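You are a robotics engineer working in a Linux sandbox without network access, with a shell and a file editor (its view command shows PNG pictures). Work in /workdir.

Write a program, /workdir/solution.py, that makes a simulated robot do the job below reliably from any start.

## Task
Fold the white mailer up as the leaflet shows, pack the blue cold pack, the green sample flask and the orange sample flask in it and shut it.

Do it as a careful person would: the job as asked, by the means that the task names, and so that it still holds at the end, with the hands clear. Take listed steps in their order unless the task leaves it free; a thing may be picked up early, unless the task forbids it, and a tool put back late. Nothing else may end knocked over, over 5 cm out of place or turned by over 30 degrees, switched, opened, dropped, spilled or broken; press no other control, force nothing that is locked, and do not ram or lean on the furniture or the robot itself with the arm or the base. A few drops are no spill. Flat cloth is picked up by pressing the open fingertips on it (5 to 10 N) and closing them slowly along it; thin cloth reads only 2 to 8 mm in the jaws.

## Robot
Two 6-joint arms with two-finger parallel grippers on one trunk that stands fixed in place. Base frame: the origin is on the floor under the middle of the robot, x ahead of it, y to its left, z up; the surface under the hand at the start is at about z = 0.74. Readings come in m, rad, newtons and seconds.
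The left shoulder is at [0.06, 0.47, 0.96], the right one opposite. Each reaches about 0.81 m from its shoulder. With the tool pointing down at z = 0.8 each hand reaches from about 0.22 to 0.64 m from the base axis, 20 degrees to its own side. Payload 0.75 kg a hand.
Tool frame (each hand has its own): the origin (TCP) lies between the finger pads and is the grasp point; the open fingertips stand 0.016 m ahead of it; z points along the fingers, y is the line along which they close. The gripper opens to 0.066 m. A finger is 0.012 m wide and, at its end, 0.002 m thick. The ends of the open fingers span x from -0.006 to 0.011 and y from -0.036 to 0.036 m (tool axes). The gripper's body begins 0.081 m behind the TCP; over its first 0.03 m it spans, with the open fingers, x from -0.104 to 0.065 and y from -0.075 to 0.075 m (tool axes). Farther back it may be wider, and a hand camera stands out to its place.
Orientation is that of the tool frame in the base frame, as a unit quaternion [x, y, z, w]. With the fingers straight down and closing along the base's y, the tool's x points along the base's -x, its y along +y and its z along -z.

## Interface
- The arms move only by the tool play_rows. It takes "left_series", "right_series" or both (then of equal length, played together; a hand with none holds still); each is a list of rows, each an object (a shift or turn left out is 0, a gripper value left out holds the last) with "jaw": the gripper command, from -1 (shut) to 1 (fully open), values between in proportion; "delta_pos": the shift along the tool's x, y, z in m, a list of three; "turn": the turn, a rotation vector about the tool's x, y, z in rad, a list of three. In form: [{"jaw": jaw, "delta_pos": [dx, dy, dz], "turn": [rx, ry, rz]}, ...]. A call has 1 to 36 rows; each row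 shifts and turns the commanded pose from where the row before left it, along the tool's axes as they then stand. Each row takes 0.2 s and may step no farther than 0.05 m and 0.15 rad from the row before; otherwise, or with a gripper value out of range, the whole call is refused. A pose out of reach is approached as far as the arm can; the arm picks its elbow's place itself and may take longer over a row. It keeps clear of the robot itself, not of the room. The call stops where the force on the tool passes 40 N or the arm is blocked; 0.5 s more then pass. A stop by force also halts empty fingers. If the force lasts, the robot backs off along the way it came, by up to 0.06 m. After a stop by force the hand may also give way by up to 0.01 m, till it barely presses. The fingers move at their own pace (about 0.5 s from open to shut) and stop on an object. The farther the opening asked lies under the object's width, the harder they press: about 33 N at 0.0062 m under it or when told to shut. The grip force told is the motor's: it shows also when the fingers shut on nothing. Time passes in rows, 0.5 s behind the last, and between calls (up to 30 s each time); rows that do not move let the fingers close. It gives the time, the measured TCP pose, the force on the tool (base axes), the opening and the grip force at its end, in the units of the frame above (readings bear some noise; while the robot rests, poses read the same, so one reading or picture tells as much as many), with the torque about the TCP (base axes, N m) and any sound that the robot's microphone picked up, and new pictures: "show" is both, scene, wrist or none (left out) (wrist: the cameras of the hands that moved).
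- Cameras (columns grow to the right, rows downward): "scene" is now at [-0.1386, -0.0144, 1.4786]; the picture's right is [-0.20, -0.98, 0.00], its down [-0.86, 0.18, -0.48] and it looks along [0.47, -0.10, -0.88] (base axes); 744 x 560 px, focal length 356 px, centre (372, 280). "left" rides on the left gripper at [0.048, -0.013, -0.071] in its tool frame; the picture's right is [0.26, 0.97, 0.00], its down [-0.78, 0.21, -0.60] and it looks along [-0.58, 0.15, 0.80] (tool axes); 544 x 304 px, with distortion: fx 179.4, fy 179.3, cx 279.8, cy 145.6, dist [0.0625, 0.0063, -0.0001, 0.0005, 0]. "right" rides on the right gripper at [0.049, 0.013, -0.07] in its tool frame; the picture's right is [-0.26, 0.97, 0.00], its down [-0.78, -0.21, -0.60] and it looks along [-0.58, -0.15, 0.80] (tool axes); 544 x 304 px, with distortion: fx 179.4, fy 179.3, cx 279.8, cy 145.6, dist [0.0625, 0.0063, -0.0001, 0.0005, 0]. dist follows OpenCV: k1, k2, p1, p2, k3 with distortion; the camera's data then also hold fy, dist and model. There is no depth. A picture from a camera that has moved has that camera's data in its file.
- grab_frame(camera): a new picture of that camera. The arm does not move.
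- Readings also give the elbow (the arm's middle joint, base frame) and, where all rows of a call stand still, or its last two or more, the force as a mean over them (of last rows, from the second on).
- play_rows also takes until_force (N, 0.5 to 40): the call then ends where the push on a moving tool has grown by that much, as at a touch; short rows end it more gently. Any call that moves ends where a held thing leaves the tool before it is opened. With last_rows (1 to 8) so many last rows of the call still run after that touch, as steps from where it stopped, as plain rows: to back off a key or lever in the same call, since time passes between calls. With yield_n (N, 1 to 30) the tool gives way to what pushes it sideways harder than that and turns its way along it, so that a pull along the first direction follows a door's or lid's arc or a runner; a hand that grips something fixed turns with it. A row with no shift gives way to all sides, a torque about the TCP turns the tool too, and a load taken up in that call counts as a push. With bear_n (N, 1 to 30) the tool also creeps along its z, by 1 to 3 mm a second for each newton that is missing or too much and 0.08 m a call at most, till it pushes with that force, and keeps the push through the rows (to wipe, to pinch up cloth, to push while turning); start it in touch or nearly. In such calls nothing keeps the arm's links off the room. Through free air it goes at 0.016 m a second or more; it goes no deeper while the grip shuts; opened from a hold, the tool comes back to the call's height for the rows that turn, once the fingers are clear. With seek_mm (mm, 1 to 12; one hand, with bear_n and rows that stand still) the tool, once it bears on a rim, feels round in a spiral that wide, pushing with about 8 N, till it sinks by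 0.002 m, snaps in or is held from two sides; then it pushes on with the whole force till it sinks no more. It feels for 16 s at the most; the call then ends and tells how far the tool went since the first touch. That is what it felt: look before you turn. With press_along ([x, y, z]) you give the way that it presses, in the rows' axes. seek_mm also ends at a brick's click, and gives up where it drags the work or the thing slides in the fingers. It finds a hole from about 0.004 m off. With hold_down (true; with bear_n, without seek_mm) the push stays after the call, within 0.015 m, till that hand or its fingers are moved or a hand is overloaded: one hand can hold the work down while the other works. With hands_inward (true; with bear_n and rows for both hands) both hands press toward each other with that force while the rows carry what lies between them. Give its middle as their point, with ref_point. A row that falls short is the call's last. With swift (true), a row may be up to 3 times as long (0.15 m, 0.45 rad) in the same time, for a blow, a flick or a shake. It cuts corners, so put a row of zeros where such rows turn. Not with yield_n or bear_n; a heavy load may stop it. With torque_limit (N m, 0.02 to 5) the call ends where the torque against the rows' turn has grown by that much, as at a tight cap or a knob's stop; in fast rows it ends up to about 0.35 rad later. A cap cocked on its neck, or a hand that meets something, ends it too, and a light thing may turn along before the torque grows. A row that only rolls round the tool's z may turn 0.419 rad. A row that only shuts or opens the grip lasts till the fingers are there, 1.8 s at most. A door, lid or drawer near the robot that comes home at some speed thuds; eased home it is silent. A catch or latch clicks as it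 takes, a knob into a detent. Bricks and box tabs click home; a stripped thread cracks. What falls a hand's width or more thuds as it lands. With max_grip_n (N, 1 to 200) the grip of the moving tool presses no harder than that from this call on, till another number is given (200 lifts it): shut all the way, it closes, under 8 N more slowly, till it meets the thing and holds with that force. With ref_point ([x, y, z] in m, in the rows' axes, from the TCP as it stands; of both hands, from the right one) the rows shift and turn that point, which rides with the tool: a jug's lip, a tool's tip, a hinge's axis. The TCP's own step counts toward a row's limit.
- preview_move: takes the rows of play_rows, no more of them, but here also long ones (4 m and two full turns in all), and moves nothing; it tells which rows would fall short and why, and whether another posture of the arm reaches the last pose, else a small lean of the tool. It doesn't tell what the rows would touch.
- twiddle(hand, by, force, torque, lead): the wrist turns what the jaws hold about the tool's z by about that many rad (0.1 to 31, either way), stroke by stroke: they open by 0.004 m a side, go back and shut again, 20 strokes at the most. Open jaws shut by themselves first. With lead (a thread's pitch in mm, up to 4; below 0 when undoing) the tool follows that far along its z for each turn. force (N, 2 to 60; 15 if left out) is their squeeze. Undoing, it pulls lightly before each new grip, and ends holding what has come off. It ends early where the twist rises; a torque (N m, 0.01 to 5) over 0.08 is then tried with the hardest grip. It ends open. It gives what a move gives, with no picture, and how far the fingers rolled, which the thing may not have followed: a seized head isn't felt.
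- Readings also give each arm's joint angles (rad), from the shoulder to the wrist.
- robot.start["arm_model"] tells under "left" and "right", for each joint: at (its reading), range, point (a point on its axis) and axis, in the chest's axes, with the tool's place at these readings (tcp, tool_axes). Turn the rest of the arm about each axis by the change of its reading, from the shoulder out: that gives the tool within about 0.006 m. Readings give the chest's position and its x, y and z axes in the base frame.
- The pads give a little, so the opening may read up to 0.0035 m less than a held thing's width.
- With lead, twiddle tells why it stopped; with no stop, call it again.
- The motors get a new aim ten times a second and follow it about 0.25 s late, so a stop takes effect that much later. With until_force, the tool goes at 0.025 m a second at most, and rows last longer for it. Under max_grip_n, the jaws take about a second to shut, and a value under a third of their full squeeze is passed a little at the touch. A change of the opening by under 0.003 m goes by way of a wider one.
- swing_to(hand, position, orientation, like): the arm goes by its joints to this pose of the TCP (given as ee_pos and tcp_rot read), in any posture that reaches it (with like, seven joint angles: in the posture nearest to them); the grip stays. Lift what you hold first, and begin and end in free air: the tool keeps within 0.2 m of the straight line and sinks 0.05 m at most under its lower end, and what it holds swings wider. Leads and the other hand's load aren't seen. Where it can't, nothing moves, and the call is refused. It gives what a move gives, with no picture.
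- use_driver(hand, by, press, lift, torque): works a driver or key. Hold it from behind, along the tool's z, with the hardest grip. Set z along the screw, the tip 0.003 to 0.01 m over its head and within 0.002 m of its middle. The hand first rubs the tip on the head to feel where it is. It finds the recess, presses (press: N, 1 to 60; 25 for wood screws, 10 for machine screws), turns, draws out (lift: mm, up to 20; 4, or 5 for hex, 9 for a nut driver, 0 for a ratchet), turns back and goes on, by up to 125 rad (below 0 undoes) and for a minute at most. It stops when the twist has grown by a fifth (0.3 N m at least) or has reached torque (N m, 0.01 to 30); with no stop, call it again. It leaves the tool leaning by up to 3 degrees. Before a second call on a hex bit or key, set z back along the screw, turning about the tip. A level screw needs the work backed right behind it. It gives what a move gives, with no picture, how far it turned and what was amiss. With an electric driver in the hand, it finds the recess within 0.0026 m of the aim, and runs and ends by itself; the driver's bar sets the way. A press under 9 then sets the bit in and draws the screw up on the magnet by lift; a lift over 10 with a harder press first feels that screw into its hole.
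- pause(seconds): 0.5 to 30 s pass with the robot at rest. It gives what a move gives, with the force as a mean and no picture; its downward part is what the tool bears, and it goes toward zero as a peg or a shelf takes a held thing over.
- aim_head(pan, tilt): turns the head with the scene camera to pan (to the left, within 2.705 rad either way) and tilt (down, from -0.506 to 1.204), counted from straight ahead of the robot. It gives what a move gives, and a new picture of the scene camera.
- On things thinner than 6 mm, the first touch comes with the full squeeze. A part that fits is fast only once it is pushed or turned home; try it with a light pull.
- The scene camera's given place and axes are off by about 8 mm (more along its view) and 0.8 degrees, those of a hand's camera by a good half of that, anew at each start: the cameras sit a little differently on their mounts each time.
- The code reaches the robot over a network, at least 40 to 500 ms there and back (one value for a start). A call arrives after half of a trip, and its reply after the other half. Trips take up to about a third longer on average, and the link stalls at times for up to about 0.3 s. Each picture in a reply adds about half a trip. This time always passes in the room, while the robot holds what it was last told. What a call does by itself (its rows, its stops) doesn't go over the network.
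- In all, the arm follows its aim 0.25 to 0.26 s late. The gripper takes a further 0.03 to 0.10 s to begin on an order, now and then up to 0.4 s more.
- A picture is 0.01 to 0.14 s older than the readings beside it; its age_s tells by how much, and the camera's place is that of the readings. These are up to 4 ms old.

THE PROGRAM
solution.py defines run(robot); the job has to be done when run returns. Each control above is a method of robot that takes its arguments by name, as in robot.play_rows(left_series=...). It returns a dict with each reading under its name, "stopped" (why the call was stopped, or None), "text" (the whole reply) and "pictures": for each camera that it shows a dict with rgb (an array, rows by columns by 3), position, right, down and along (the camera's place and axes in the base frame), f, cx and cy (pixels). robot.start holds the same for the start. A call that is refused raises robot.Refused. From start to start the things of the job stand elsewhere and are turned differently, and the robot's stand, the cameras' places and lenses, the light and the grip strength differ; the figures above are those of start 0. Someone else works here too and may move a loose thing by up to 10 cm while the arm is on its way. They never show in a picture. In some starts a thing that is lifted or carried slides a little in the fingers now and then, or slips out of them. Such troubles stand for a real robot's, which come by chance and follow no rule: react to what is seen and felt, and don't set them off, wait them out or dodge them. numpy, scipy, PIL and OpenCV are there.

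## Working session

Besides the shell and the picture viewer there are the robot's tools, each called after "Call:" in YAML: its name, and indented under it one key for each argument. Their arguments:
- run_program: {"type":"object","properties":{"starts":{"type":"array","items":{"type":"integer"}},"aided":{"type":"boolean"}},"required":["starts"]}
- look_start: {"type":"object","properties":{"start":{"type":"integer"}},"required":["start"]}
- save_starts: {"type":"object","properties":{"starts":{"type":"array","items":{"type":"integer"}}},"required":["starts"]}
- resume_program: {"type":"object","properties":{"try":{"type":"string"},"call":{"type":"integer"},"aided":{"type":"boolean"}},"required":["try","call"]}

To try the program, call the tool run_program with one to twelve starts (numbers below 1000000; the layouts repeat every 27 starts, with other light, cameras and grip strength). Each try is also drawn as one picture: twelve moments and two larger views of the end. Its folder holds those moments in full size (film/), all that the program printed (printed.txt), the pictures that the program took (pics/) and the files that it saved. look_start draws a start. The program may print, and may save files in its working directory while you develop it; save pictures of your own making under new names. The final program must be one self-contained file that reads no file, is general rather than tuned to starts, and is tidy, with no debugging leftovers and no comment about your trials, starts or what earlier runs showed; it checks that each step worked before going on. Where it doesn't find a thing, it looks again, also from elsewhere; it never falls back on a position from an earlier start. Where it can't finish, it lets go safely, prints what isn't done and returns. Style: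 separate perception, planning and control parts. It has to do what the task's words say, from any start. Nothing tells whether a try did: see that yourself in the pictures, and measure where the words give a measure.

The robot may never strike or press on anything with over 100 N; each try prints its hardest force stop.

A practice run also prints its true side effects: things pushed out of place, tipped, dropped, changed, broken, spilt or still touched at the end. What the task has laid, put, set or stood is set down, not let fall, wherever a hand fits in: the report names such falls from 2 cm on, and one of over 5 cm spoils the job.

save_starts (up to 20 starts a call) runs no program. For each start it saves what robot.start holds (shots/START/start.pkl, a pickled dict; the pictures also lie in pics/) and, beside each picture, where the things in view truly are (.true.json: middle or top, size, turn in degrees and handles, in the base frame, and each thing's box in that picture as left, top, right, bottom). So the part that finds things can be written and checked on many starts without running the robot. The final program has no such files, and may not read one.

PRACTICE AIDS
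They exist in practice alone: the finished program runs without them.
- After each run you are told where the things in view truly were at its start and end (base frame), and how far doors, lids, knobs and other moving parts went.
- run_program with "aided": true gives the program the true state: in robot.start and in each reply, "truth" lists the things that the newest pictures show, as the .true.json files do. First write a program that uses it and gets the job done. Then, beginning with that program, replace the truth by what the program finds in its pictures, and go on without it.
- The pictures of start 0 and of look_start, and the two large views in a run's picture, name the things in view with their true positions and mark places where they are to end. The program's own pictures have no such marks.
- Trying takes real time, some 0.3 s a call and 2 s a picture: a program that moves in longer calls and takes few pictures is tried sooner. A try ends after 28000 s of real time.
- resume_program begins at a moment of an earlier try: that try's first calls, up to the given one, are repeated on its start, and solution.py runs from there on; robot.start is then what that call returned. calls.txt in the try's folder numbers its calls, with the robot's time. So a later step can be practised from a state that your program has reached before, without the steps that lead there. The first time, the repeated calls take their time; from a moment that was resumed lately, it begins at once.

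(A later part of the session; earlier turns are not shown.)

Call:
run_program:
  starts: [3012,3013,3014,3015,3016,3017,3018,3019,3020,3021,3022,3023]

```text
start 3012: the program ran to its end; ended at 726 s after 465 calls; force stops 0; side effects: none; picture: runs/128_start3012/film.png
truly, at the start (base frame, m): white mailer middle [0.259, -0.212, 0.741], turned -76.0 degrees; blue cold pack middle [0.411, 0.067, 0.748], turned -23.0 degrees; white mailer inside top [0.263, -0.211, 0.743], turned -76.0 degrees; green sample flask middle [0.589, 0.0, 0.749], turned -82.0 degrees; orange sample flask middle [0.558, -0.398, 0.749], turned -108.0 degrees; white mailer left back ear middle [0.322, -0.076, 0.741], turned to 0.0 degrees (shut 90.0, open 0.0); white mailer left inner wall middle [0.206, -0.007, 0.741], turned to 0.0 degrees (shut 90.0, open 0.0); white mailer left wall top middle [0.216, -0.046, 0.741], turned to 0.0 degrees (shut 90.0, open 0.0); white mailer left outer wall middle [0.226, -0.085, 0.741], turned to -0.0 degrees (shut 90.0, open 0.0); white mailer left lid wing middle [0.416, -0.058, 0.741], turned to 0.0 degrees (shut 90.0, open 0.0); white mailer right inner wall middle [0.312, -0.418, 0.741], turned to 0.0 degrees (shut 90.0, open 0.0); white mailer right wall top middle [0.302, -0.379, 0.741], turned to 0.0 degrees (shut 90.0, open 0.0); white mailer right back ear middle [0.38, -0.301, 0.741], turned to 0.0 degrees (shut 90.0, open 0.0); white mailer right outer wall middle [0.292, -0.339, 0.741], turned to -0.0 degrees (shut 90.0, open 0.0); white mailer back wall middle [0.353, -0.188, 0.741], turned to -0.0 degrees (shut 90.0, open 0.0); white mailer lid middle [0.444, -0.164, 0.741], turned to -0.0 degrees (shut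 90.0, open 0.0)
truly, at the end (base frame, m): green sample flask middle [0.361, -0.058, 0.752], turned -3.0 degrees; yellow cream spout middle [0.291, 0.262, 0.76], turned -55.0 degrees; white mailer left wall top middle [0.359, 0.002, 0.816], turned to 92.3 degrees (shut 90.0, open 0.0); milk tank middle [0.515, 0.245, 0.782], turned -90.0 degrees; white mailer left inner wall middle [0.359, -0.002, 0.779], turned to 87.2 degrees (shut 90.0, open 0.0); white mailer right wall top middle [0.352, -0.178, 0.816], turned to 91.0 degrees (shut 90.0, open 0.0); orange float middle [0.325, 0.415, 0.75], turned -90.0 degrees; brass bowl nut middle [0.215, 0.4, 0.746], turned 180.0 degrees; white mailer right outer wall middle [0.351, -0.181, 0.779], turned to 89.6 degrees (shut 90.0, open 0.0); white mailer lid middle [0.359, -0.088, 0.814], turned to 94.1 degrees (shut 90.0, open 0.0); white mailer right inner wall middle [0.352, -0.174, 0.779], turned to 88.5 degrees (shut 90.0, open 0.0); white mailer right lid wing middle [0.357, -0.168, 0.786], turned to 93.5 degrees (shut 90.0, open 0.0); blue float chamber middle [0.47, 0.415, 0.758], turned -90.0 degrees; white mailer tuck flap middle [0.301, -0.085, 0.778], turned to 85.2 degrees (shut 90.0, open 0.0); white mailer front wall middle [0.293, -0.085, 0.779], turned to 84.6 degrees (shut 90.0, open 0.0); white mailer back wall middle [0.416, -0.09, 0.779], turned to 88.2 degrees (shut 90.0, open 0.0)
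truly, parts that move: white mailer left back ear turns from 90 (shut) to 0 (open) degrees: 0 at the start, -71 to 137.8 on the way, 89.5 at the end; white mailer left inner wall turns from 90 (shut) to 0 (open) degrees: 0 at the start, 0 to 109.4 on the way, 87.2 at the end; white mailer left wall top turns from 90 (shut) to 0 (open) degrees: 0 at the start, -0.4 to 99.2 on the way, 92.3 at the end; white mailer left outer wall turns from 90 (shut) to 0 (open) degrees: -0 at the start, -0.5 to 90.3 on the way, 89.6 at the end; white mailer left lid wing turns from 90 (shut) to 0 (open) degrees: 0 at the start, -8.4 to 172 on the way, 93.9 at the end; white mailer right inner wall turns from 90 (shut) to 0 (open) degrees: 0 at the start, -0.3 to 107.8 on the way, 88.5 at the end; white mailer right wall top turns from 90 (shut) to 0 (open) degrees: 0 at the start, -0.3 to 96 on the way, 91 at the end; white mailer right back ear turns from 90 (shut) to 0 (open) degrees: 0 at the start, -71 to 153.8 on the way, 89.5 at the end
The mailer is folded, packed and shut.

start 3013: the program ran to its end; ended at 725 s after 434 calls; force stops 0; side effects: none; picture: runs/128_start3013/film.png
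truly, at the start (base frame, m): white mailer middle [0.282, -0.19, 0.741], turned -74.0 degrees; blue cold pack middle [0.41, 0.106, 0.748], turned -11.0 degrees; white mailer inside top [0.286, -0.189, 0.743], turned -74.0 degrees; green sample flask middle [0.511, 0.045, 0.749], turned -74.0 degrees; orange sample flask middle [0.501, -0.394, 0.749], turned -79.0 degrees; white mailer left inner wall middle [0.222, 0.014, 0.741], turned to 0.0 degrees (shut 90.0, open 0.0); white mailer left wall top middle [0.234, -0.025, 0.741], turned to 0.0 degrees (shut 90.0, open 0.0); white mailer left back ear middle [0.341, -0.051, 0.741], turned to 0.0 degrees (shut 90.0, open 0.0); white mailer left outer wall middle [0.245, -0.064, 0.741], turned to -0.0 degrees (shut 90.0, open 0.0); white mailer right outer wall middle [0.319, -0.315, 0.741], turned to -0.0 degrees (shut 90.0, open 0.0); white mailer right back ear middle [0.406, -0.275, 0.741], turned to 0.0 degrees (shut 90.0, open 0.0); white mailer back wall middle [0.375, -0.162, 0.741], turned to -0.0 degrees (shut 90.0, open 0.0); white mailer right wall top middle [0.331, -0.355, 0.741], turned to 0.0 degrees (shut 90.0, open 0.0); white mailer left lid wing middle [0.434, -0.03, 0.741], turned to 0.0 degrees (shut 90.0, open 0.0); white mailer right front ear middle [0.224, -0.328, 0.741], turned to -0.0 degrees (shut 90.0, open 0.0); white mailer right inner wall middle [0.342, -0.393, 0.741], turned to 0.0 degrees (shut 90.0, open 0.0)
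truly, at the end (base frame, m): white mailer middle [0.353, -0.083, 0.741], turned -91.0 degrees; white mailer inside top [0.357, -0.083, 0.743], turned -91.0 degrees; green sample flask middle [0.355, -0.051, 0.752], turned -2.0 degrees; orange sample flask middle [0.359, -0.105, 0.769], turned -1.0 degrees; yellow cream spout middle [0.291, 0.262, 0.76], turned -55.0 degrees; white mailer left wall top middle [0.355, 0.007, 0.816], turned to 92.1 degrees (shut 90.0, open 0.0); white mailer left outer wall middle [0.355, 0.01, 0.779], turned to 89.6 degrees (shut 90.0, open 0.0); white mailer left inner wall middle [0.355, 0.003, 0.779], turned to 87.4 degrees (shut 90.0, open 0.0); milk tank middle [0.515, 0.245, 0.782], turned -90.0 degrees; orange float middle [0.325, 0.415, 0.75], turned -90.0 degrees; white mailer right wall top middle [0.351, -0.174, 0.817], turned to 90.3 degrees (shut 90.0, open 0.0); brass bowl nut middle [0.215, 0.4, 0.746], turned 180.0 degrees; white mailer right outer wall middle [0.351, -0.177, 0.779], turned to 89.6 degrees (shut 90.0, open 0.0); white mailer lid middle [0.353, -0.083, 0.814], turned to 91.3 degrees (shut 90.0, open 0.0); white mailer right inner wall middle [0.351, -0.17, 0.78], turned to 89.2 degrees (shut 90.0, open 0.0); white mailer right lid wing middle [0.353, -0.163, 0.786], turned to 94.0 degrees (shut 90.0, open 0.0)
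truly, parts that move: white mailer left inner wall turns from 90 (shut) to 0 (open) degrees: 0 at the start, 0 to 109.5 on the way, 87.4 at the end; white mailer left wall top turns from 90 (shut) to 0 (open) degrees: 0 at the start, -0.4 to 98.1 on the way, 92.1 at the end; white mailer left back ear turns from 90 (shut) to 0 (open) degrees: 0 at the start, -72.1 to 138.1 on the way, 89.5 at the end; white mailer left outer wall turns from 90 (shut) to 0 (open) degrees: -0 at the start, -2 to 90.3 on the way, 89.6 at the end; white mailer right outer wall turns from 90 (shut) to 0 (open) degrees: -0 at the start, -1 to 90.3 on the way, 89.6 at the end; white mailer right back ear turns from 90 (shut) to 0 (open) degrees: 0 at the start, -72.1 to 159.1 on the way, 89.5 at the end; white mailer back wall turns from 90 (shut) to 0 (open) degrees: -0 at the start, -0.7 to 161.1 on the way, 91 at the end; white mailer right wall top turns from 90 (shut) to 0 (open) degrees: 0 at the start, -0.3 to 95.1 on the way, 90.3 at the end
The mailer is folded, packed and shut.

start 3014: the program ran to its end; ended at 734 s after 425 calls; force stops 0; side effects: none; picture: runs/128_start3014/film.png
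truly, at the start (base frame, m): white mailer middle [0.275, -0.233, 0.741], turned -82.0 degrees; blue cold pack middle [0.444, 0.109, 0.748], turned -2.0 degrees; white mailer inside top [0.279, -0.233, 0.743], turned -82.0 degrees; green sample flask middle [0.553, -0.033, 0.749], turned -50.0 degrees; orange sample flask middle [0.42, -0.458, 0.749], turned -93.0 degrees; white mailer left inner wall middle [0.247, -0.023, 0.741], turned to 0.0 degrees (shut 90.0, open 0.0); white mailer left wall top middle [0.253, -0.063, 0.741], turned to 0.0 degrees (shut 90.0, open 0.0); white mailer left outer wall middle [0.258, -0.104, 0.741], turned to -0.0 degrees (shut 90.0, open 0.0); white mailer left back ear middle [0.354, -0.106, 0.741], turned to 0.0 degrees (shut 90.0, open 0.0); white mailer right back ear middle [0.385, -0.336, 0.741], turned to 0.0 degrees (shut 90.0, open 0.0); white mailer left lid wing middle [0.45, -0.099, 0.741], turned to 0.0 degrees (shut 90.0, open 0.0); white mailer right lid wing middle [0.479, -0.318, 0.741], turned to 0.0 degrees (shut 90.0, open 0.0); white mailer right wall top middle [0.298, -0.404, 0.741], turned to 0.0 degrees (shut 90.0, open 0.0); white mailer right inner wall middle [0.303, -0.444, 0.741], turned to 0.0 degrees (shut 90.0, open 0.0); white mailer right outer wall middle [0.292, -0.363, 0.741], turned to -0.0 degrees (shut 90.0, open 0.0); white mailer back wall middle [0.371, -0.221, 0.741], turned to -0.0 degrees (shut 90.0, open 0.0)
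truly, at the end (base frame, m): white mailer middle [0.349, -0.087, 0.741], turned -91.0 degrees; blue cold pack middle [0.349, -0.124, 0.751], turned -2.0 degrees; green sample flask middle [0.349, -0.058, 0.752], turned -3.0 degrees; orange sample flask middle [0.353, -0.11, 0.769], turned -1.0 degrees; yellow cream spout middle [0.291, 0.262, 0.76], turned -55.0 degrees; white mailer left wall top middle [0.35, 0.003, 0.816], turned to 92.9 degrees (shut 90.0, open 0.0); white mailer left outer wall middle [0.35, 0.007, 0.779], turned to 89.6 degrees (shut 90.0, open 0.0); white mailer left inner wall middle [0.35, 0.0, 0.779], turned to 86.5 degrees (shut 90.0, open 0.0); white mailer left lid wing middle [0.357, -0.007, 0.786], turned to 94.3 degrees (shut 90.0, open 0.0); milk tank middle [0.515, 0.245, 0.782], turned -90.0 degrees; white mailer left back ear middle [0.384, 0.003, 0.779], turned to 89.5 degrees (shut 90.0, open 0.0); white mailer right wall top middle [0.347, -0.177, 0.816], turned to 91.4 degrees (shut 90.0, open 0.0); orange float middle [0.325, 0.415, 0.75], turned -90.0 degrees; brass bowl nut middle [0.215, 0.4, 0.746], turned 180.0 degrees; white mailer right outer wall middle [0.347, -0.18, 0.779], turned to 89.6 degrees (shut 90.0, open 0.0); white mailer right inner wall middle [0.347, -0.173, 0.779], turned to 88.0 degrees (shut 90.0, open 0.0)
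truly, parts that move: white mailer left inner wall turns from 90 (shut) to 0 (open) degrees: 0 at the start, -0.6 to 107.6 on the way, 86.5 at the end; white mailer left wall top turns from 90 (shut) to 0 (open) degrees: 0 at the start, -0.5 to 98.1 on the way, 92.9 at the end; white mailer left outer wall turns from 90 (shut) to 0 (open) degrees: -0 at the start, -0.4 to 90.3 on the way, 89.6 at the end; white mailer left back ear turns from 90 (shut) to 0 (open) degrees: 0 at the start, -69.4 to 139.8 on the way, 89.5 at the end; white mailer right back ear turns from 90 (shut) to 0 (open) degrees: 0 at the start, -69.4 to 152.7 on the way, 89.5 at the end; white mailer left lid wing turns from 90 (shut) to 0 (open) degrees: 0 at the start, -8.9 to 172 on the way, 94.3 at the end; white mailer right lid wing turns from 90 (shut) to 0 (open) degrees: 0 at the start, -8.8 to 172 on the way, 94.6 at the end; white mailer right wall top turns from 90 (shut) to 0 (open) degrees: 0 at the start, -0.3 to 96.6 on the way, 91.4 at the end
The mailer is folded, packed and shut.

start 3015: the program ran to its end; ended at 690 s after 443 calls; force stops 0; side effects: none; picture: runs/128_start3015/film.png
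truly, at the start (base frame, m): white mailer middle [0.295, -0.201, 0.741], turned -80.0 degrees; blue cold pack middle [0.383, 0.081, 0.748], turned -4.0 degrees; white mailer inside top [0.299, -0.2, 0.743], turned -80.0 degrees; green sample flask middle [0.537, 0.043, 0.749], turned -108.0 degrees; orange sample flask middle [0.467, -0.375, 0.749], turned -78.0 degrees; white mailer left inner wall middle [0.257, 0.008, 0.741], turned to 0.0 degrees (shut 90.0, open 0.0); white mailer left back ear middle [0.368, -0.069, 0.741], turned to 0.0 degrees (shut 90.0, open 0.0); white mailer left wall top middle [0.265, -0.032, 0.741], turned to 0.0 degrees (shut 90.0, open 0.0); white mailer left outer wall middle [0.272, -0.072, 0.741], turned to -0.0 degrees (shut 90.0, open 0.0); white mailer left lid wing middle [0.464, -0.059, 0.741], turned to 0.0 degrees (shut 90.0, open 0.0); white mailer right inner wall middle [0.333, -0.41, 0.741], turned to 0.0 degrees (shut 90.0, open 0.0); white mailer right wall top middle [0.326, -0.37, 0.741], turned to 0.0 degrees (shut 90.0, open 0.0); white mailer right outer wall middle [0.319, -0.33, 0.741], turned to -0.0 degrees (shut 90.0, open 0.0); white mailer right back ear middle [0.41, -0.298, 0.741], turned to 0.0 degrees (shut 90.0, open 0.0); white mailer back wall middle [0.39, -0.184, 0.741], turned to -0.0 degrees (shut 90.0, open 0.0); white mailer lid middle [0.484, -0.167, 0.741], turned to -0.0 degrees (shut 90.0, open 0.0)
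truly, at the end (base frame, m): white mailer middle [0.353, -0.081, 0.741], turned -89.0 degrees; green sample flask middle [0.359, -0.049, 0.752], turned 0.0 degrees; yellow cream spout middle [0.291, 0.262, 0.76], turned -55.0 degrees; white mailer left wall top middle [0.352, 0.009, 0.816], turned to 92.3 degrees (shut 90.0, open 0.0); white mailer left outer wall middle [0.352, 0.012, 0.779], turned to 89.6 degrees (shut 90.0, open 0.0); milk tank middle [0.515, 0.245, 0.782], turned -90.0 degrees; orange float middle [0.325, 0.415, 0.75], turned -90.0 degrees; white mailer right wall top middle [0.354, -0.172, 0.816], turned to 90.6 degrees (shut 90.0, open 0.0); brass bowl nut middle [0.215, 0.4, 0.746], turned 180.0 degrees; white mailer lid middle [0.355, -0.081, 0.814], turned to 92.7 degrees (shut 90.0, open 0.0); white mailer right outer wall middle [0.354, -0.175, 0.779], turned to 89.6 degrees (shut 90.0, open 0.0); white mailer right inner wall middle [0.354, -0.168, 0.779], turned to 88.8 degrees (shut 90.0, open 0.0); white mailer right lid wing middle [0.357, -0.161, 0.786], turned to 93.9 degrees (shut 90.0, open 0.0); blue float chamber middle [0.47, 0.415, 0.758], turned -90.0 degrees; white mailer tuck flap middle [0.298, -0.082, 0.778], turned to 86.7 degrees (shut 90.0, open 0.0); white mailer front wall middle [0.291, -0.082, 0.779], turned to 84.6 degrees (shut 90.0, open 0.0)
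truly, parts that move: white mailer left inner wall turns from 90 (shut) to 0 (open) degrees: 0 at the start, 0 to 109.3 on the way, 87.1 at the end; white mailer left back ear turns from 90 (shut) to 0 (open) degrees: 0 at the start, -65.8 to 135.4 on the way, 89.5 at the end; white mailer left wall top turns from 90 (shut) to 0 (open) degrees: 0 at the start, -1 to 97.7 on the way, 92.3 at the end; white mailer left outer wall turns from 90 (shut) to 0 (open) degrees: -0 at the start, -0.4 to 90.3 on the way, 89.6 at the end; white mailer left lid wing turns from 90 (shut) to 0 (open) degrees: 0 at the start, -5.9 to 172 on the way, 93.6 at the end; white mailer right inner wall turns from 90 (shut) to 0 (open) degrees: 0 at the start, -0.2 to 110.4 on the way, 88.8 at the end; white mailer right wall top turns from 90 (shut) to 0 (open) degrees: 0 at the start, -0.2 to 95.7 on the way, 90.6 at the end; white mailer right outer wall turns from 90 (shut) to 0 (open) degrees: -0 at the start, -0.8 to 90.3 on the way, 89.6 at the end
The mailer is folded, packed and shut.

start 3016: the program ran to its end; ended at 678 s after 442 calls; force stops 0; side effects: none; picture: runs/128_start3016/film.png
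truly, at the start (base frame, m): white mailer middle [0.258, -0.173, 0.741], turned -79.0 degrees; blue cold pack middle [0.354, 0.088, 0.748], turned -25.0 degrees; white mailer inside top [0.262, -0.172, 0.743], turned -79.0 degrees; green sample flask middle [0.567, 0.027, 0.749], turned -102.0 degrees; orange sample flask middle [0.47, -0.415, 0.749], turned -99.0 degrees; white mailer right wall top middle [0.291, -0.342, 0.741], turned to 0.0 degrees (shut 90.0, open 0.0); white mailer right inner wall middle [0.299, -0.381, 0.741], turned to 0.0 degrees (shut 90.0, open 0.0); white mailer right outer wall middle [0.283, -0.301, 0.741], turned to -0.0 degrees (shut 90.0, open 0.0); white mailer right back ear middle [0.374, -0.269, 0.741], turned to 0.0 degrees (shut 90.0, open 0.0); white mailer left wall top middle [0.224, -0.004, 0.741], turned to 0.0 degrees (shut 90.0, open 0.0); white mailer left back ear middle [0.329, -0.04, 0.741], turned to 0.0 degrees (shut 90.0, open 0.0); white mailer left inner wall middle [0.217, 0.035, 0.741], turned to 0.0 degrees (shut 90.0, open 0.0); white mailer left outer wall middle [0.232, -0.044, 0.741], turned to -0.0 degrees (shut 90.0, open 0.0); white mailer right lid wing middle [0.467, -0.244, 0.741], turned to 0.0 degrees (shut 90.0, open 0.0); white mailer back wall middle [0.353, -0.154, 0.741], turned to -0.0 degrees (shut 90.0, open 0.0); white mailer left lid wing middle [0.424, -0.028, 0.741], turned to 0.0 degrees (shut 90.0, open 0.0)
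truly, at the end (base frame, m): green sample flask middle [0.364, -0.057, 0.752], turned 0.0 degrees; orange sample flask middle [0.364, -0.109, 0.769], turned -1.0 degrees; yellow cream spout middle [0.291, 0.262, 0.76], turned -55.0 degrees; white mailer left wall top middle [0.361, 0.003, 0.816], turned to 92.8 degrees (shut 90.0, open 0.0); white mailer left outer wall middle [0.361, 0.007, 0.779], turned to 89.6 degrees (shut 90.0, open 0.0); milk tank middle [0.515, 0.245, 0.782], turned -90.0 degrees; white mailer left inner wall middle [0.361, -0.001, 0.779], turned to 86.7 degrees (shut 90.0, open 0.0); white mailer left lid wing middle [0.366, -0.007, 0.786], turned to 93.1 degrees (shut 90.0, open 0.0); white mailer right wall top middle [0.356, -0.177, 0.816], turned to 90.9 degrees (shut 90.0, open 0.0); orange float middle [0.325, 0.415, 0.75], turned -90.0 degrees; brass bowl nut middle [0.215, 0.4, 0.746], turned -180.0 degrees; white mailer lid middle [0.363, -0.087, 0.814], turned to 94.1 degrees (shut 90.0, open 0.0); white mailer right outer wall middle [0.356, -0.18, 0.779], turned to 89.6 degrees (shut 90.0, open 0.0); white mailer right inner wall middle [0.356, -0.173, 0.779], turned to 88.5 degrees (shut 90.0, open 0.0); white mailer right lid wing middle [0.362, -0.167, 0.786], turned to 93.1 degrees (shut 90.0, open 0.0); blue float chamber middle [0.47, 0.415, 0.758], turned -90.0 degrees
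truly, parts that move: white mailer right wall top turns from 90 (shut) to 0 (open) degrees: 0 at the start, -0.2 to 96.2 on the way, 90.9 at the end; white mailer right inner wall turns from 90 (shut) to 0 (open) degrees: 0 at the start, -0.1 to 110.4 on the way, 88.5 at the end; white mailer right outer wall turns from 90 (shut) to 0 (open) degrees: -0 at the start, -0.1 to 90.3 on the way, 89.6 at the end; white mailer right back ear turns from 90 (shut) to 0 (open) degrees: 0 at the start, -67.4 to 153.1 on the way, 89.5 at the end; white mailer left wall top turns from 90 (shut) to 0 (open) degrees: 0 at the start, -0.7 to 98.3 on the way, 92.8 at the end; white mailer left back ear turns from 90 (shut) to 0 (open) degrees: 0 at the start, -67.4 to 138.5 on the way, 89.5 at the end; white mailer left inner wall turns from 90 (shut) to 0 (open) degrees: 0 at the start, 0 to 109.4 on the way, 86.7 at the end; white mailer left outer wall turns from 90 (shut) to 0 (open) degrees: -0 at the start, -0.6 to 90.3 on the way, 89.6 at the end
The mailer is folded, packed and shut.

start 3017: the program ran to its end; ended at 714 s after 441 calls; force stops 0; side effects: none; picture: runs/128_start3017/film.png
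truly, at the start (base frame, m): white mailer middle [0.276, -0.197, 0.741], turned -111.0 degrees; blue cold pack middle [0.383, 0.09, 0.748], turned 5.0 degrees; white mailer inside top [0.279, -0.199, 0.743], turned -111.0 degrees; green sample flask middle [0.517, 0.012, 0.749], turned -105.0 degrees; orange sample flask middle [0.526, -0.476, 0.749], turned -72.0 degrees; white mailer left wall top middle [0.337, -0.037, 0.741], turned to 0.0 degrees (shut 90.0, open 0.0); white mailer left inner wall middle [0.351, 0.001, 0.741], turned to 0.0 degrees (shut 90.0, open 0.0); white mailer left outer wall middle [0.322, -0.075, 0.741], turned to -0.0 degrees (shut 90.0, open 0.0); white mailer left front ear middle [0.228, -0.055, 0.741], turned to -0.0 degrees (shut 90.0, open 0.0); white mailer right lid wing middle [0.416, -0.368, 0.741], turned to 0.0 degrees (shut 90.0, open 0.0); white mailer left back ear middle [0.406, -0.122, 0.741], turned to 0.0 degrees (shut 90.0, open 0.0); white mailer right back ear middle [0.324, -0.34, 0.741], turned to 0.0 degrees (shut 90.0, open 0.0); white mailer front wall middle [0.186, -0.163, 0.741], turned to -0.0 degrees (shut 90.0, open 0.0); white mailer lid middle [0.455, -0.265, 0.741], turned to -0.0 degrees (shut 90.0, open 0.0); white mailer right wall top middle [0.215, -0.358, 0.741], turned to 0.0 degrees (shut 90.0, open 0.0); white mailer back wall middle [0.366, -0.231, 0.741], turned to -0.0 degrees (shut 90.0, open 0.0)
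truly, at the end (base frame, m): white mailer middle [0.364, -0.085, 0.741], turned -91.0 degrees; white mailer inside top [0.368, -0.085, 0.743], turned -91.0 degrees; green sample flask middle [0.37, -0.053, 0.752], turned -2.0 degrees; yellow cream spout middle [0.291, 0.262, 0.76], turned -55.0 degrees; white mailer left wall top middle [0.366, 0.006, 0.816], turned to 91.7 degrees (shut 90.0, open 0.0); milk tank middle [0.515, 0.245, 0.782], turned -90.0 degrees; white mailer left outer wall middle [0.366, 0.009, 0.779], turned to 89.6 degrees (shut 90.0, open 0.0); white mailer left inner wall middle [0.366, 0.002, 0.779], turned to 87.8 degrees (shut 90.0, open 0.0); orange float middle [0.325, 0.415, 0.75], turned -90.0 degrees; white mailer right wall top middle [0.362, -0.175, 0.816], turned to 90.7 degrees (shut 90.0, open 0.0); brass bowl nut middle [0.215, 0.4, 0.746], turned 180.0 degrees; white mailer right outer wall middle [0.362, -0.178, 0.779], turned to 89.6 degrees (shut 90.0, open 0.0); white mailer lid middle [0.364, -0.085, 0.814], turned to 91.3 degrees (shut 90.0, open 0.0); white mailer right inner wall middle [0.362, -0.171, 0.779], turned to 88.7 degrees (shut 90.0, open 0.0); white mailer right lid wing middle [0.364, -0.165, 0.786], turned to 94.1 degrees (shut 90.0, open 0.0); blue float chamber middle [0.47, 0.415, 0.758], turned -90.0 degrees
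truly, parts that move: white mailer left wall top turns from 90 (shut) to 0 (open) degrees: 0 at the start, -0.9 to 97.8 on the way, 91.7 at the end; white mailer left inner wall turns from 90 (shut) to 0 (open) degrees: 0 at the start, 0 to 109.9 on the way, 87.8 at the end; white mailer left outer wall turns from 90 (shut) to 0 (open) degrees: -0 at the start, -0.5 to 90.3 on the way, 89.6 at the end; white mailer left front ear turns from 90 (shut) to 0 (open) degrees: -0 at the start, -0 to 161.3 on the way, 89.5 at the end; white mailer right lid wing turns from 90 (shut) to 0 (open) degrees: 0 at the start, 0 to 172 on the way, 94.1 at the end; white mailer left back ear turns from 90 (shut) to 0 (open) degrees: 0 at the start, -72.3 to 142.9 on the way, 89.5 at the end; white mailer right back ear turns from 90 (shut) to 0 (open) degrees: 0 at the start, -72.3 to 158.4 on the way, 89.5 at the end; white mailer front wall turns from 90 (shut) to 0 (open) degrees: -0 at the start, -0 to 91.2 on the way, 84.5 at the end
The mailer is folded, packed and shut.

start 3018: the program ran to its end; ended at 818 s after 487 calls; force stops 0; side effects: none; picture: runs/128_start3018/film.png
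truly, at the start (base frame, m): white mailer middle [0.274, -0.229, 0.741], turned -94.0 degrees; blue cold pack middle [0.361, 0.087, 0.748], turned -22.0 degrees; white mailer inside top [0.278, -0.229, 0.743], turned -94.0 degrees; green sample flask middle [0.532, 0.008, 0.749], turned -87.0 degrees; orange sample flask middle [0.411, -0.445, 0.749], turned -103.0 degrees; white mailer left inner wall middle [0.289, -0.017, 0.741], turned to 0.0 degrees (shut 90.0, open 0.0); white mailer left wall top middle [0.286, -0.057, 0.741], turned to 0.0 degrees (shut 90.0, open 0.0); white mailer left outer wall middle [0.283, -0.098, 0.741], turned to -0.0 degrees (shut 90.0, open 0.0); white mailer left back ear middle [0.377, -0.12, 0.741], turned to 0.0 degrees (shut 90.0, open 0.0); white mailer right back ear middle [0.36, -0.352, 0.741], turned to 0.0 degrees (shut 90.0, open 0.0); white mailer right outer wall middle [0.264, -0.359, 0.741], turned to -0.0 degrees (shut 90.0, open 0.0); white mailer back wall middle [0.37, -0.236, 0.741], turned to -0.0 degrees (shut 90.0, open 0.0); white mailer right wall top middle [0.261, -0.4, 0.741], turned to 0.0 degrees (shut 90.0, open 0.0); white mailer left lid wing middle [0.472, -0.133, 0.741], turned to 0.0 degrees (shut 90.0, open 0.0); white mailer right lid wing middle [0.456, -0.353, 0.741], turned to 0.0 degrees (shut 90.0, open 0.0); white mailer right inner wall middle [0.258, -0.44, 0.741], turned to 0.0 degrees (shut 90.0, open 0.0)
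truly, at the end (base frame, m): white mailer middle [0.361, -0.093, 0.741], turned -90.0 degrees; green sample flask middle [0.364, -0.061, 0.752], turned 0.0 degrees; yellow cream spout middle [0.291, 0.262, 0.76], turned -55.0 degrees; white mailer left wall top middle [0.361, -0.003, 0.816], turned to 92.2 degrees (shut 90.0, open 0.0); milk tank middle [0.515, 0.245, 0.782], turned -90.0 degrees; white mailer left outer wall middle [0.361, 0.0, 0.779], turned to 89.6 degrees (shut 90.0, open 0.0); white mailer left inner wall middle [0.361, -0.007, 0.779], turned to 87.2 degrees (shut 90.0, open 0.0); white mailer right wall top middle [0.36, -0.184, 0.816], turned to 90.5 degrees (shut 90.0, open 0.0); orange float middle [0.325, 0.415, 0.75], turned -90.0 degrees; white mailer right outer wall middle [0.36, -0.187, 0.779], turned to 89.6 degrees (shut 90.0, open 0.0); brass bowl nut middle [0.215, 0.4, 0.746], turned 180.0 degrees; white mailer right inner wall middle [0.361, -0.18, 0.78], turned to 89.0 degrees (shut 90.0, open 0.0); white mailer right lid wing middle [0.362, -0.174, 0.786], turned to 93.6 degrees (shut 90.0, open 0.0); white mailer lid middle [0.361, -0.093, 0.814], turned to 91.3 degrees (shut 90.0, open 0.0); blue float chamber middle [0.47, 0.415, 0.758], turned -90.0 degrees; white mailer tuck flap middle [0.304, -0.093, 0.778], turned to 88.3 degrees (shut 90.0, open 0.0)
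truly, parts that move: white mailer left inner wall turns from 90 (shut) to 0 (open) degrees: 0 at the start, -0.2 to 110.5 on the way, 87.2 at the end; white mailer left wall top turns from 90 (shut) to 0 (open) degrees: 0 at the start, -0.7 to 97.6 on the way, 92.2 at the end; white mailer left outer wall turns from 90 (shut) to 0 (open) degrees: -0 at the start, -0.7 to 90.4 on the way, 89.6 at the end; white mailer left back ear turns from 90 (shut) to 0 (open) degrees: 0 at the start, -72.1 to 139.5 on the way, 89.5 at the end; white mailer right back ear turns from 90 (shut) to 0 (open) degrees: 0 at the start, -72.1 to 157.9 on the way, 89.5 at the end; white mailer right outer wall turns from 90 (shut) to 0 (open) degrees: -0 at the start, -0.3 to 90.3 on the way, 89.6 at the end; white mailer back wall turns from 90 (shut) to 0 (open) degrees: -0 at the start, -0.9 to 161 on the way, 91 at the end; white mailer right wall top turns from 90 (shut) to 0 (open) degrees: 0 at the start, -0.7 to 95.2 on the way, 90.5 at the end
The mailer is folded, packed and shut.

start 3019: the program ran to its end; ended at 807 s after 441 calls; force stops 0; side effects: none; picture: runs/128_start3019/film.png
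truly, at the start (base frame, m): white mailer middle [0.264, -0.199, 0.741], turned -101.0 degrees; blue cold pack middle [0.396, 0.098, 0.748], turned -4.0 degrees; white mailer inside top [0.268, -0.2, 0.743], turned -101.0 degrees; green sample flask middle [0.589, -0.066, 0.749], turned -67.0 degrees; orange sample flask middle [0.576, -0.459, 0.749], turned -131.0 degrees; white mailer left inner wall middle [0.304, 0.009, 0.741], turned to 0.0 degrees (shut 90.0, open 0.0); white mailer left wall top middle [0.296, -0.03, 0.741], turned to 0.0 degrees (shut 90.0, open 0.0); white mailer left outer wall middle [0.289, -0.07, 0.741], turned to -0.0 degrees (shut 90.0, open 0.0); white mailer right lid wing middle [0.431, -0.343, 0.741], turned to 0.0 degrees (shut 90.0, open 0.0); white mailer left back ear middle [0.379, -0.103, 0.741], turned to 0.0 degrees (shut 90.0, open 0.0); white mailer right back ear middle [0.335, -0.331, 0.741], turned to 0.0 degrees (shut 90.0, open 0.0); white mailer lid middle [0.452, -0.235, 0.741], turned to -0.0 degrees (shut 90.0, open 0.0); white mailer back wall middle [0.359, -0.217, 0.741], turned to -0.0 degrees (shut 90.0, open 0.0); white mailer left lid wing middle [0.472, -0.127, 0.741], turned to 0.0 degrees (shut 90.0, open 0.0); white mailer left front ear middle [0.192, -0.067, 0.741], turned to -0.0 degrees (shut 90.0, open 0.0); white mailer right outer wall middle [0.239, -0.328, 0.741], turned to -0.0 degrees (shut 90.0, open 0.0)
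truly, at the end (base frame, m): white mailer middle [0.374, -0.081, 0.741], turned -90.0 degrees; blue cold pack middle [0.377, -0.106, 0.751], turned -1.0 degrees; green sample flask middle [0.379, -0.051, 0.752], turned 0.0 degrees; yellow cream spout middle [0.291, 0.262, 0.76], turned -55.0 degrees; white mailer left wall top middle [0.374, 0.009, 0.816], turned to 91.4 degrees (shut 90.0, open 0.0); milk tank middle [0.515, 0.245, 0.782], turned -90.0 degrees; white mailer left outer wall middle [0.374, 0.012, 0.779], turned to 89.6 degrees (shut 90.0, open 0.0); white mailer left inner wall middle [0.374, 0.005, 0.779], turned to 88.1 degrees (shut 90.0, open 0.0); orange float middle [0.325, 0.415, 0.75], turned -90.0 degrees; white mailer right wall top middle [0.374, -0.172, 0.817], turned to 89.9 degrees (shut 90.0, open 0.0); brass bowl nut middle [0.215, 0.4, 0.746], turned -180.0 degrees; white mailer right outer wall middle [0.374, -0.175, 0.779], turned to 89.6 degrees (shut 90.0, open 0.0); white mailer lid middle [0.374, -0.081, 0.814], turned to 91.3 degrees (shut 90.0, open 0.0); white mailer right inner wall middle [0.374, -0.168, 0.78], turned to 89.6 degrees (shut 90.0, open 0.0); white mailer right back ear middle [0.406, -0.171, 0.777], turned to 89.5 degrees (shut 90.0, open 0.0); white mailer right lid wing middle [0.376, -0.161, 0.786], turned to 95.1 degrees (shut 90.0, open 0.0)
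truly, parts that move: white mailer left inner wall turns from 90 (shut) to 0 (open) degrees: 0 at the start, 0 to 110.1 on the way, 88.1 at the end; white mailer left wall top turns from 90 (shut) to 0 (open) degrees: 0 at the start, -1 to 98 on the way, 91.4 at the end; white mailer left outer wall turns from 90 (shut) to 0 (open) degrees: -0 at the start, -0.5 to 90.3 on the way, 89.6 at the end; white mailer right lid wing turns from 90 (shut) to 0 (open) degrees: 0 at the start, -1.4 to 172 on the way, 95.1 at the end; white mailer left back ear turns from 90 (shut) to 0 (open) degrees: 0 at the start, -71.7 to 139.2 on the way, 89.5 at the end; white mailer right back ear turns from 90 (shut) to 0 (open) degrees: 0 at the start, -71.7 to 158.6 on the way, 89.5 at the end; white mailer lid turns from 90 (shut) to 0 (open) degrees: -0 at the start, -20.2 to 91.3 on the way, 91.3 at the end; white mailer back wall turns from 90 (shut) to 0 (open) degrees: -0 at the start, -0.8 to 160.9 on the way, 91 at the end
The mailer is folded, packed and shut.

start 3020: the program ran to its end; ended at 836 s after 477 calls; force stops 2, the hardest at 40 N; side effects: none; picture: runs/128_start3020/film.png
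truly, at the start (base frame, m): white mailer middle [0.294, -0.217, 0.741], turned -101.0 degrees; blue cold pack middle [0.387, 0.08, 0.748], turned -4.0 degrees; white mailer inside top [0.298, -0.218, 0.743], turned -101.0 degrees; green sample flask middle [0.564, 0.018, 0.749], turned -99.0 degrees; orange sample flask middle [0.559, -0.441, 0.749], turned -111.0 degrees; white mailer left wall top middle [0.327, -0.048, 0.741], turned to 0.0 degrees (shut 90.0, open 0.0); white mailer left inner wall middle [0.335, -0.009, 0.741], turned to 0.0 degrees (shut 90.0, open 0.0); white mailer left outer wall middle [0.319, -0.089, 0.741], turned to -0.0 degrees (shut 90.0, open 0.0); white mailer left front ear middle [0.223, -0.085, 0.741], turned to -0.0 degrees (shut 90.0, open 0.0); white mailer left back ear middle [0.41, -0.121, 0.741], turned to 0.0 degrees (shut 90.0, open 0.0); white mailer right back ear middle [0.366, -0.35, 0.741], turned to 0.0 degrees (shut 90.0, open 0.0); white mailer right inner wall middle [0.254, -0.425, 0.741], turned to 0.0 degrees (shut 90.0, open 0.0); white mailer right wall top middle [0.262, -0.386, 0.741], turned to 0.0 degrees (shut 90.0, open 0.0); white mailer right lid wing middle [0.461, -0.362, 0.741], turned to 0.0 degrees (shut 90.0, open 0.0); white mailer front wall middle [0.2, -0.199, 0.741], turned to -0.0 degrees (shut 90.0, open 0.0); white mailer right outer wall middle [0.27, -0.346, 0.741], turned to -0.0 degrees (shut 90.0, open 0.0)
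truly, at the end (base frame, m): white mailer middle [0.357, -0.086, 0.741], turned -92.0 degrees; green sample flask middle [0.36, -0.055, 0.752], turned -2.0 degrees; orange sample flask middle [0.357, -0.107, 0.769], turned -2.0 degrees; yellow cream spout middle [0.291, 0.262, 0.76], turned -55.0 degrees; white mailer left wall top middle [0.36, 0.005, 0.816], turned to 91.9 degrees (shut 90.0, open 0.0); white mailer left outer wall middle [0.36, 0.008, 0.779], turned to 89.6 degrees (shut 90.0, open 0.0); white mailer left inner wall middle [0.36, 0.001, 0.779], turned to 87.5 degrees (shut 90.0, open 0.0); milk tank middle [0.515, 0.245, 0.782], turned -90.0 degrees; orange float middle [0.325, 0.415, 0.75], turned -90.0 degrees; white mailer right wall top middle [0.353, -0.176, 0.817], turned to 90.3 degrees (shut 90.0, open 0.0); brass bowl nut middle [0.215, 0.4, 0.746], turned 180.0 degrees; white mailer lid middle [0.36, -0.086, 0.814], turned to 94.0 degrees (shut 90.0, open 0.0); white mailer right outer wall middle [0.353, -0.179, 0.779], turned to 89.6 degrees (shut 90.0, open 0.0); white mailer right inner wall middle [0.353, -0.172, 0.78], turned to 89.2 degrees (shut 90.0, open 0.0); white mailer right lid wing middle [0.359, -0.165, 0.786], turned to 94.6 degrees (shut 90.0, open 0.0); white mailer front wall middle [0.294, -0.083, 0.779], turned to 84.5 degrees (shut 90.0, open 0.0)
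truly, parts that move: white mailer left wall top turns from 90 (shut) to 0 (open) degrees: 0 at the start, -1.1 to 98.3 on the way, 91.9 at the end; white mailer left inner wall turns from 90 (shut) to 0 (open) degrees: 0 at the start, -1.2 to 110 on the way, 87.5 at the end; white mailer left outer wall turns from 90 (shut) to 0 (open) degrees: -0 at the start, -0.6 to 90.3 on the way, 89.6 at the end; white mailer left front ear turns from 90 (shut) to 0 (open) degrees: -0 at the start, -0 to 160.3 on the way, 89.5 at the end; white mailer left back ear turns from 90 (shut) to 0 (open) degrees: 0 at the start, -63.9 to 139.6 on the way, 89.5 at the end; white mailer right back ear turns from 90 (shut) to 0 (open) degrees: 0 at the start, -63.9 to 153.8 on the way, 89.5 at the end; white mailer right inner wall turns from 90 (shut) to 0 (open) degrees: 0 at the start, -0.2 to 110.5 on the way, 89.2 at the end; white mailer right wall top turns from 90 (shut) to 0 (open) degrees: 0 at the start, -0.2 to 95.2 on the way, 90.3 at the end
The mailer is folded, packed and shut.

start 3021: the program ran to its end; ended at 831 s after 470 calls; force stops 0; side effects: none; picture: runs/128_start3021/film.png
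truly, at the start (base frame, m): white mailer middle [0.263, -0.212, 0.741], turned -85.0 degrees; blue cold pack middle [0.421, 0.094, 0.748], turned 29.0 degrees; white mailer inside top [0.267, -0.211, 0.743], turned -85.0 degrees; green sample flask middle [0.611, -0.046, 0.749], turned -76.0 degrees; orange sample flask middle [0.42, -0.44, 0.749], turned -63.0 degrees; white mailer left wall top middle [0.248, -0.04, 0.741], turned to 0.0 degrees (shut 90.0, open 0.0); white mailer left inner wall middle [0.245, 0.0, 0.741], turned to 0.0 degrees (shut 90.0, open 0.0); white mailer left outer wall middle [0.252, -0.081, 0.741], turned to -0.0 degrees (shut 90.0, open 0.0); white mailer left back ear middle [0.348, -0.088, 0.741], turned to 0.0 degrees (shut 90.0, open 0.0); white mailer left lid wing middle [0.444, -0.086, 0.741], turned to 0.0 degrees (shut 90.0, open 0.0); white mailer back wall middle [0.359, -0.204, 0.741], turned to -0.0 degrees (shut 90.0, open 0.0); white mailer lid middle [0.454, -0.196, 0.741], turned to -0.0 degrees (shut 90.0, open 0.0); white mailer right inner wall middle [0.28, -0.423, 0.741], turned to 0.0 degrees (shut 90.0, open 0.0); white mailer right wall top middle [0.277, -0.383, 0.741], turned to 0.0 degrees (shut 90.0, open 0.0); white mailer right back ear middle [0.367, -0.32, 0.741], turned to 0.0 degrees (shut 90.0, open 0.0); white mailer right outer wall middle [0.274, -0.342, 0.741], turned to -0.0 degrees (shut 90.0, open 0.0)
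truly, at the end (base frame, m): blue cold pack middle [0.351, -0.121, 0.751], turned -4.0 degrees; yellow cream spout middle [0.291, 0.262, 0.76], turned -55.0 degrees; white mailer left wall top middle [0.355, 0.005, 0.816], turned to 92.2 degrees (shut 90.0, open 0.0); white mailer left outer wall middle [0.355, 0.008, 0.779], turned to 89.6 degrees (shut 90.0, open 0.0); milk tank middle [0.515, 0.245, 0.782], turned -90.0 degrees; white mailer left inner wall middle [0.355, 0.001, 0.779], turned to 87.3 degrees (shut 90.0, open 0.0); orange float middle [0.325, 0.415, 0.75], turned -90.0 degrees; white mailer right wall top middle [0.348, -0.175, 0.816], turned to 90.4 degrees (shut 90.0, open 0.0); brass bowl nut middle [0.215, 0.4, 0.746], turned 180.0 degrees; white mailer right outer wall middle [0.348, -0.179, 0.779], turned to 89.6 degrees (shut 90.0, open 0.0); white mailer lid middle [0.356, -0.085, 0.814], turned to 95.0 degrees (shut 90.0, open 0.0); white mailer right inner wall middle [0.348, -0.171, 0.78], turned to 89.0 degrees (shut 90.0, open 0.0); white mailer right lid wing middle [0.355, -0.165, 0.786], turned to 94.6 degrees (shut 90.0, open 0.0); blue float chamber middle [0.47, 0.415, 0.758], turned -90.0 degrees; white mailer tuck flap middle [0.297, -0.083, 0.778], turned to 84.3 degrees (shut 90.0, open 0.0); white mailer front wall middle [0.289, -0.083, 0.779], turned to 84.5 degrees (shut 90.0, open 0.0)
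truly, parts that move: white mailer left wall top turns from 90 (shut) to 0 (open) degrees: 0 at the start, -0.9 to 98.2 on the way, 92.2 at the end; white mailer left inner wall turns from 90 (shut) to 0 (open) degrees: 0 at the start, 0 to 110.3 on the way, 87.3 at the end; white mailer left outer wall turns from 90 (shut) to 0 (open) degrees: -0 at the start, -0.4 to 90.3 on the way, 89.6 at the end; white mailer left back ear turns from 90 (shut) to 0 (open) degrees: 0 at the start, -70.9 to 138 on the way, 89.5 at the end; white mailer left lid wing turns from 90 (shut) to 0 (open) degrees: 0 at the start, -9.7 to 172 on the way, 94.5 at the end; white mailer back wall turns from 90 (shut) to 0 (open) degrees: -0 at the start, -0.9 to 160.7 on the way, 87.3 at the end; white mailer lid turns from 90 (shut) to 0 (open) degrees: -0 at the start, -23 to 95 on the way, 95 at the end; white mailer right inner wall turns from 90 (shut) to 0 (open) degrees: 0 at the start, -0.3 to 110.6 on the way, 89 at the end
The mailer is folded, packed and shut.

start 3022: the program ran to its end; ended at 643 s after 427 calls; force stops 0; side effects: none; picture: runs/128_start3022/film.png
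truly, at the start (base frame, m): white mailer middle [0.281, -0.241, 0.741], turned -109.0 degrees; blue cold pack middle [0.377, 0.101, 0.748], turned 1.0 degrees; white mailer inside top [0.285, -0.243, 0.743], turned -109.0 degrees; green sample flask middle [0.468, -0.009, 0.749], turned -90.0 degrees; orange sample flask middle [0.555, -0.483, 0.749], turned -68.0 degrees; white mailer left inner wall middle [0.349, -0.041, 0.741], turned to 0.0 degrees (shut 90.0, open 0.0); white mailer left wall top middle [0.336, -0.079, 0.741], turned to 0.0 degrees (shut 90.0, open 0.0); white mailer left outer wall middle [0.323, -0.117, 0.741], turned to -0.0 degrees (shut 90.0, open 0.0); white mailer left front ear middle [0.228, -0.101, 0.741], turned to -0.0 degrees (shut 90.0, open 0.0); white mailer left back ear middle [0.408, -0.162, 0.741], turned to 0.0 degrees (shut 90.0, open 0.0); white mailer front wall middle [0.19, -0.21, 0.741], turned to -0.0 degrees (shut 90.0, open 0.0); white mailer right back ear middle [0.333, -0.382, 0.741], turned to 0.0 degrees (shut 90.0, open 0.0); white mailer right wall top middle [0.225, -0.404, 0.741], turned to 0.0 degrees (shut 90.0, open 0.0); white mailer right outer wall middle [0.239, -0.366, 0.741], turned to -0.0 degrees (shut 90.0, open 0.0); white mailer right inner wall middle [0.212, -0.442, 0.741], turned to 0.0 degrees (shut 90.0, open 0.0); white mailer right lid wing middle [0.426, -0.407, 0.741], turned to 0.0 degrees (shut 90.0, open 0.0)
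truly, at the end (base frame, m): white mailer middle [0.358, -0.087, 0.741], turned -90.0 degrees; blue cold pack middle [0.357, -0.12, 0.751], turned 0.0 degrees; green sample flask middle [0.36, -0.056, 0.752], turned 0.0 degrees; yellow cream spout middle [0.291, 0.262, 0.76], turned -55.0 degrees; white mailer left wall top middle [0.358, 0.003, 0.816], turned to 92.1 degrees (shut 90.0, open 0.0); white mailer left outer wall middle [0.358, 0.006, 0.779], turned to 89.6 degrees (shut 90.0, open 0.0); milk tank middle [0.515, 0.245, 0.782], turned -90.0 degrees; white mailer left inner wall middle [0.358, -0.001, 0.779], turned to 87.4 degrees (shut 90.0, open 0.0); white mailer left back ear middle [0.391, 0.003, 0.778], turned to 89.5 degrees (shut 90.0, open 0.0); white mailer right wall top middle [0.358, -0.178, 0.816], turned to 90.6 degrees (shut 90.0, open 0.0); orange float middle [0.325, 0.415, 0.75], turned -90.0 degrees; brass bowl nut middle [0.215, 0.4, 0.746], turned 180.0 degrees; white mailer lid middle [0.361, -0.087, 0.814], turned to 93.7 degrees (shut 90.0, open 0.0); white mailer right outer wall middle [0.358, -0.181, 0.779], turned to 89.6 degrees (shut 90.0, open 0.0); white mailer right inner wall middle [0.358, -0.174, 0.779], turned to 88.8 degrees (shut 90.0, open 0.0); white mailer right lid wing middle [0.363, -0.168, 0.786], turned to 93.5 degrees (shut 90.0, open 0.0)
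truly, parts that move: white mailer left inner wall turns from 90 (shut) to 0 (open) degrees: 0 at the start, 0 to 108.7 on the way, 87.4 at the end; white mailer left wall top turns from 90 (shut) to 0 (open) degrees: 0 at the start, -0.9 to 92.5 on the way, 92.1 at the end; white mailer left outer wall turns from 90 (shut) to 0 (open) degrees: -0 at the start, -0.3 to 90.3 on the way, 89.6 at the end; white mailer left front ear turns from 90 (shut) to 0 (open) degrees: -0 at the start, -0 to 153.3 on the way, 89.5 at the end; white mailer left back ear turns from 90 (shut) to 0 (open) degrees: 0 at the start, -71.8 to 137.8 on the way, 89.5 at the end; white mailer front wall turns from 90 (shut) to 0 (open) degrees: -0 at the start, -0 to 92.1 on the way, 84.5 at the end; white mailer right back ear turns from 90 (shut) to 0 (open) degrees: 0 at the start, -71.8 to 152.3 on the way, 89.5 at the end; white mailer right wall top turns from 90 (shut) to 0 (open) degrees: 0 at the start, -0.2 to 96.4 on the way, 90.6 at the end
The mailer is folded, packed and shut.

start 3023: the program ran to its end; ended at 765 s after 444 calls; force stops 0; side effects: none; picture: runs/128_start3023/film.png
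truly, at the start (base frame, m): white mailer middle [0.32, -0.253, 0.741], turned -88.0 degrees; blue cold pack middle [0.36, 0.106, 0.748], turned 8.0 degrees; white mailer inside top [0.324, -0.253, 0.743], turned -88.0 degrees; green sample flask middle [0.436, -0.045, 0.749], turned -82.0 degrees; orange sample flask middle [0.555, -0.474, 0.749], turned -74.0 degrees; white mailer left inner wall middle [0.313, -0.041, 0.741], turned to 0.0 degrees (shut 90.0, open 0.0); white mailer left wall top middle [0.314, -0.081, 0.741], turned to 0.0 degrees (shut 90.0, open 0.0); white mailer left outer wall middle [0.316, -0.122, 0.741], turned to -0.0 degrees (shut 90.0, open 0.0); white mailer left front ear middle [0.221, -0.139, 0.741], turned to -0.0 degrees (shut 90.0, open 0.0); white mailer left back ear middle [0.411, -0.133, 0.741], turned to 0.0 degrees (shut 90.0, open 0.0); white mailer front wall middle [0.224, -0.256, 0.741], turned to -0.0 degrees (shut 90.0, open 0.0); white mailer right back ear middle [0.419, -0.366, 0.741], turned to 0.0 degrees (shut 90.0, open 0.0); white mailer left lid wing middle [0.507, -0.136, 0.741], turned to 0.0 degrees (shut 90.0, open 0.0); white mailer back wall middle [0.417, -0.25, 0.741], turned to -0.0 degrees (shut 90.0, open 0.0); white mailer right wall top middle [0.326, -0.424, 0.741], turned to 0.0 degrees (shut 90.0, open 0.0); white mailer right outer wall middle [0.324, -0.384, 0.741], turned to -0.0 degrees (shut 90.0, open 0.0)
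truly, at the end (base frame, m): white mailer middle [0.36, -0.08, 0.741], turned -91.0 degrees; white mailer inside top [0.364, -0.08, 0.743], turned -91.0 degrees; green sample flask middle [0.365, -0.049, 0.752], turned -1.0 degrees; yellow cream spout middle [0.291, 0.262, 0.76], turned -55.0 degrees; white mailer left wall top middle [0.361, 0.01, 0.816], turned to 91.4 degrees (shut 90.0, open 0.0); white mailer left outer wall middle [0.361, 0.013, 0.779], turned to 89.6 degrees (shut 90.0, open 0.0); white mailer left inner wall middle [0.361, 0.006, 0.779], turned to 88.0 degrees (shut 90.0, open 0.0); milk tank middle [0.515, 0.245, 0.782], turned -90.0 degrees; orange float middle [0.325, 0.415, 0.75], turned -90.0 degrees; white mailer right wall top middle [0.358, -0.171, 0.816], turned to 90.4 degrees (shut 90.0, open 0.0); brass bowl nut middle [0.215, 0.4, 0.746], turned 180.0 degrees; white mailer lid middle [0.36, -0.08, 0.814], turned to 91.3 degrees (shut 90.0, open 0.0); white mailer right outer wall middle [0.358, -0.174, 0.779], turned to 89.6 degrees (shut 90.0, open 0.0); white mailer right inner wall middle [0.359, -0.167, 0.78], turned to 89.1 degrees (shut 90.0, open 0.0); white mailer right lid wing middle [0.36, -0.161, 0.786], turned to 92.4 degrees (shut 90.0, open 0.0); white mailer front wall middle [0.297, -0.08, 0.779], turned to 84.4 degrees (shut 90.0, open 0.0)
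truly, parts that move: white mailer left inner wall turns from 90 (shut) to 0 (open) degrees: 0 at the start, 0 to 110.3 on the way, 88 at the end; white mailer left wall top turns from 90 (shut) to 0 (open) degrees: 0 at the start, -0.9 to 94.8 on the way, 91.4 at the end; white mailer left outer wall turns from 90 (shut) to 0 (open) degrees: -0 at the start, -0.6 to 90.3 on the way, 89.6 at the end; white mailer left front ear turns from 90 (shut) to 0 (open) degrees: -0 at the start, -0 to 156.8 on the way, 89.5 at the end; white mailer left back ear turns from 90 (shut) to 0 (open) degrees: 0 at the start, -72.9 to 139.6 on the way, 89.5 at the end; white mailer front wall turns from 90 (shut) to 0 (open) degrees: -0 at the start, -0 to 91.2 on the way, 84.4 at the end; white mailer right back ear turns from 90 (shut) to 0 (open) degrees: 0 at the start, -72.9 to 156.9 on the way, 89.5 at the end; white mailer left lid wing turns from 90 (shut) to 0 (open) degrees: 0 at the start, -7.8 to 172 on the way, 92.4 at the end
The mailer is folded, packed and shut.
```

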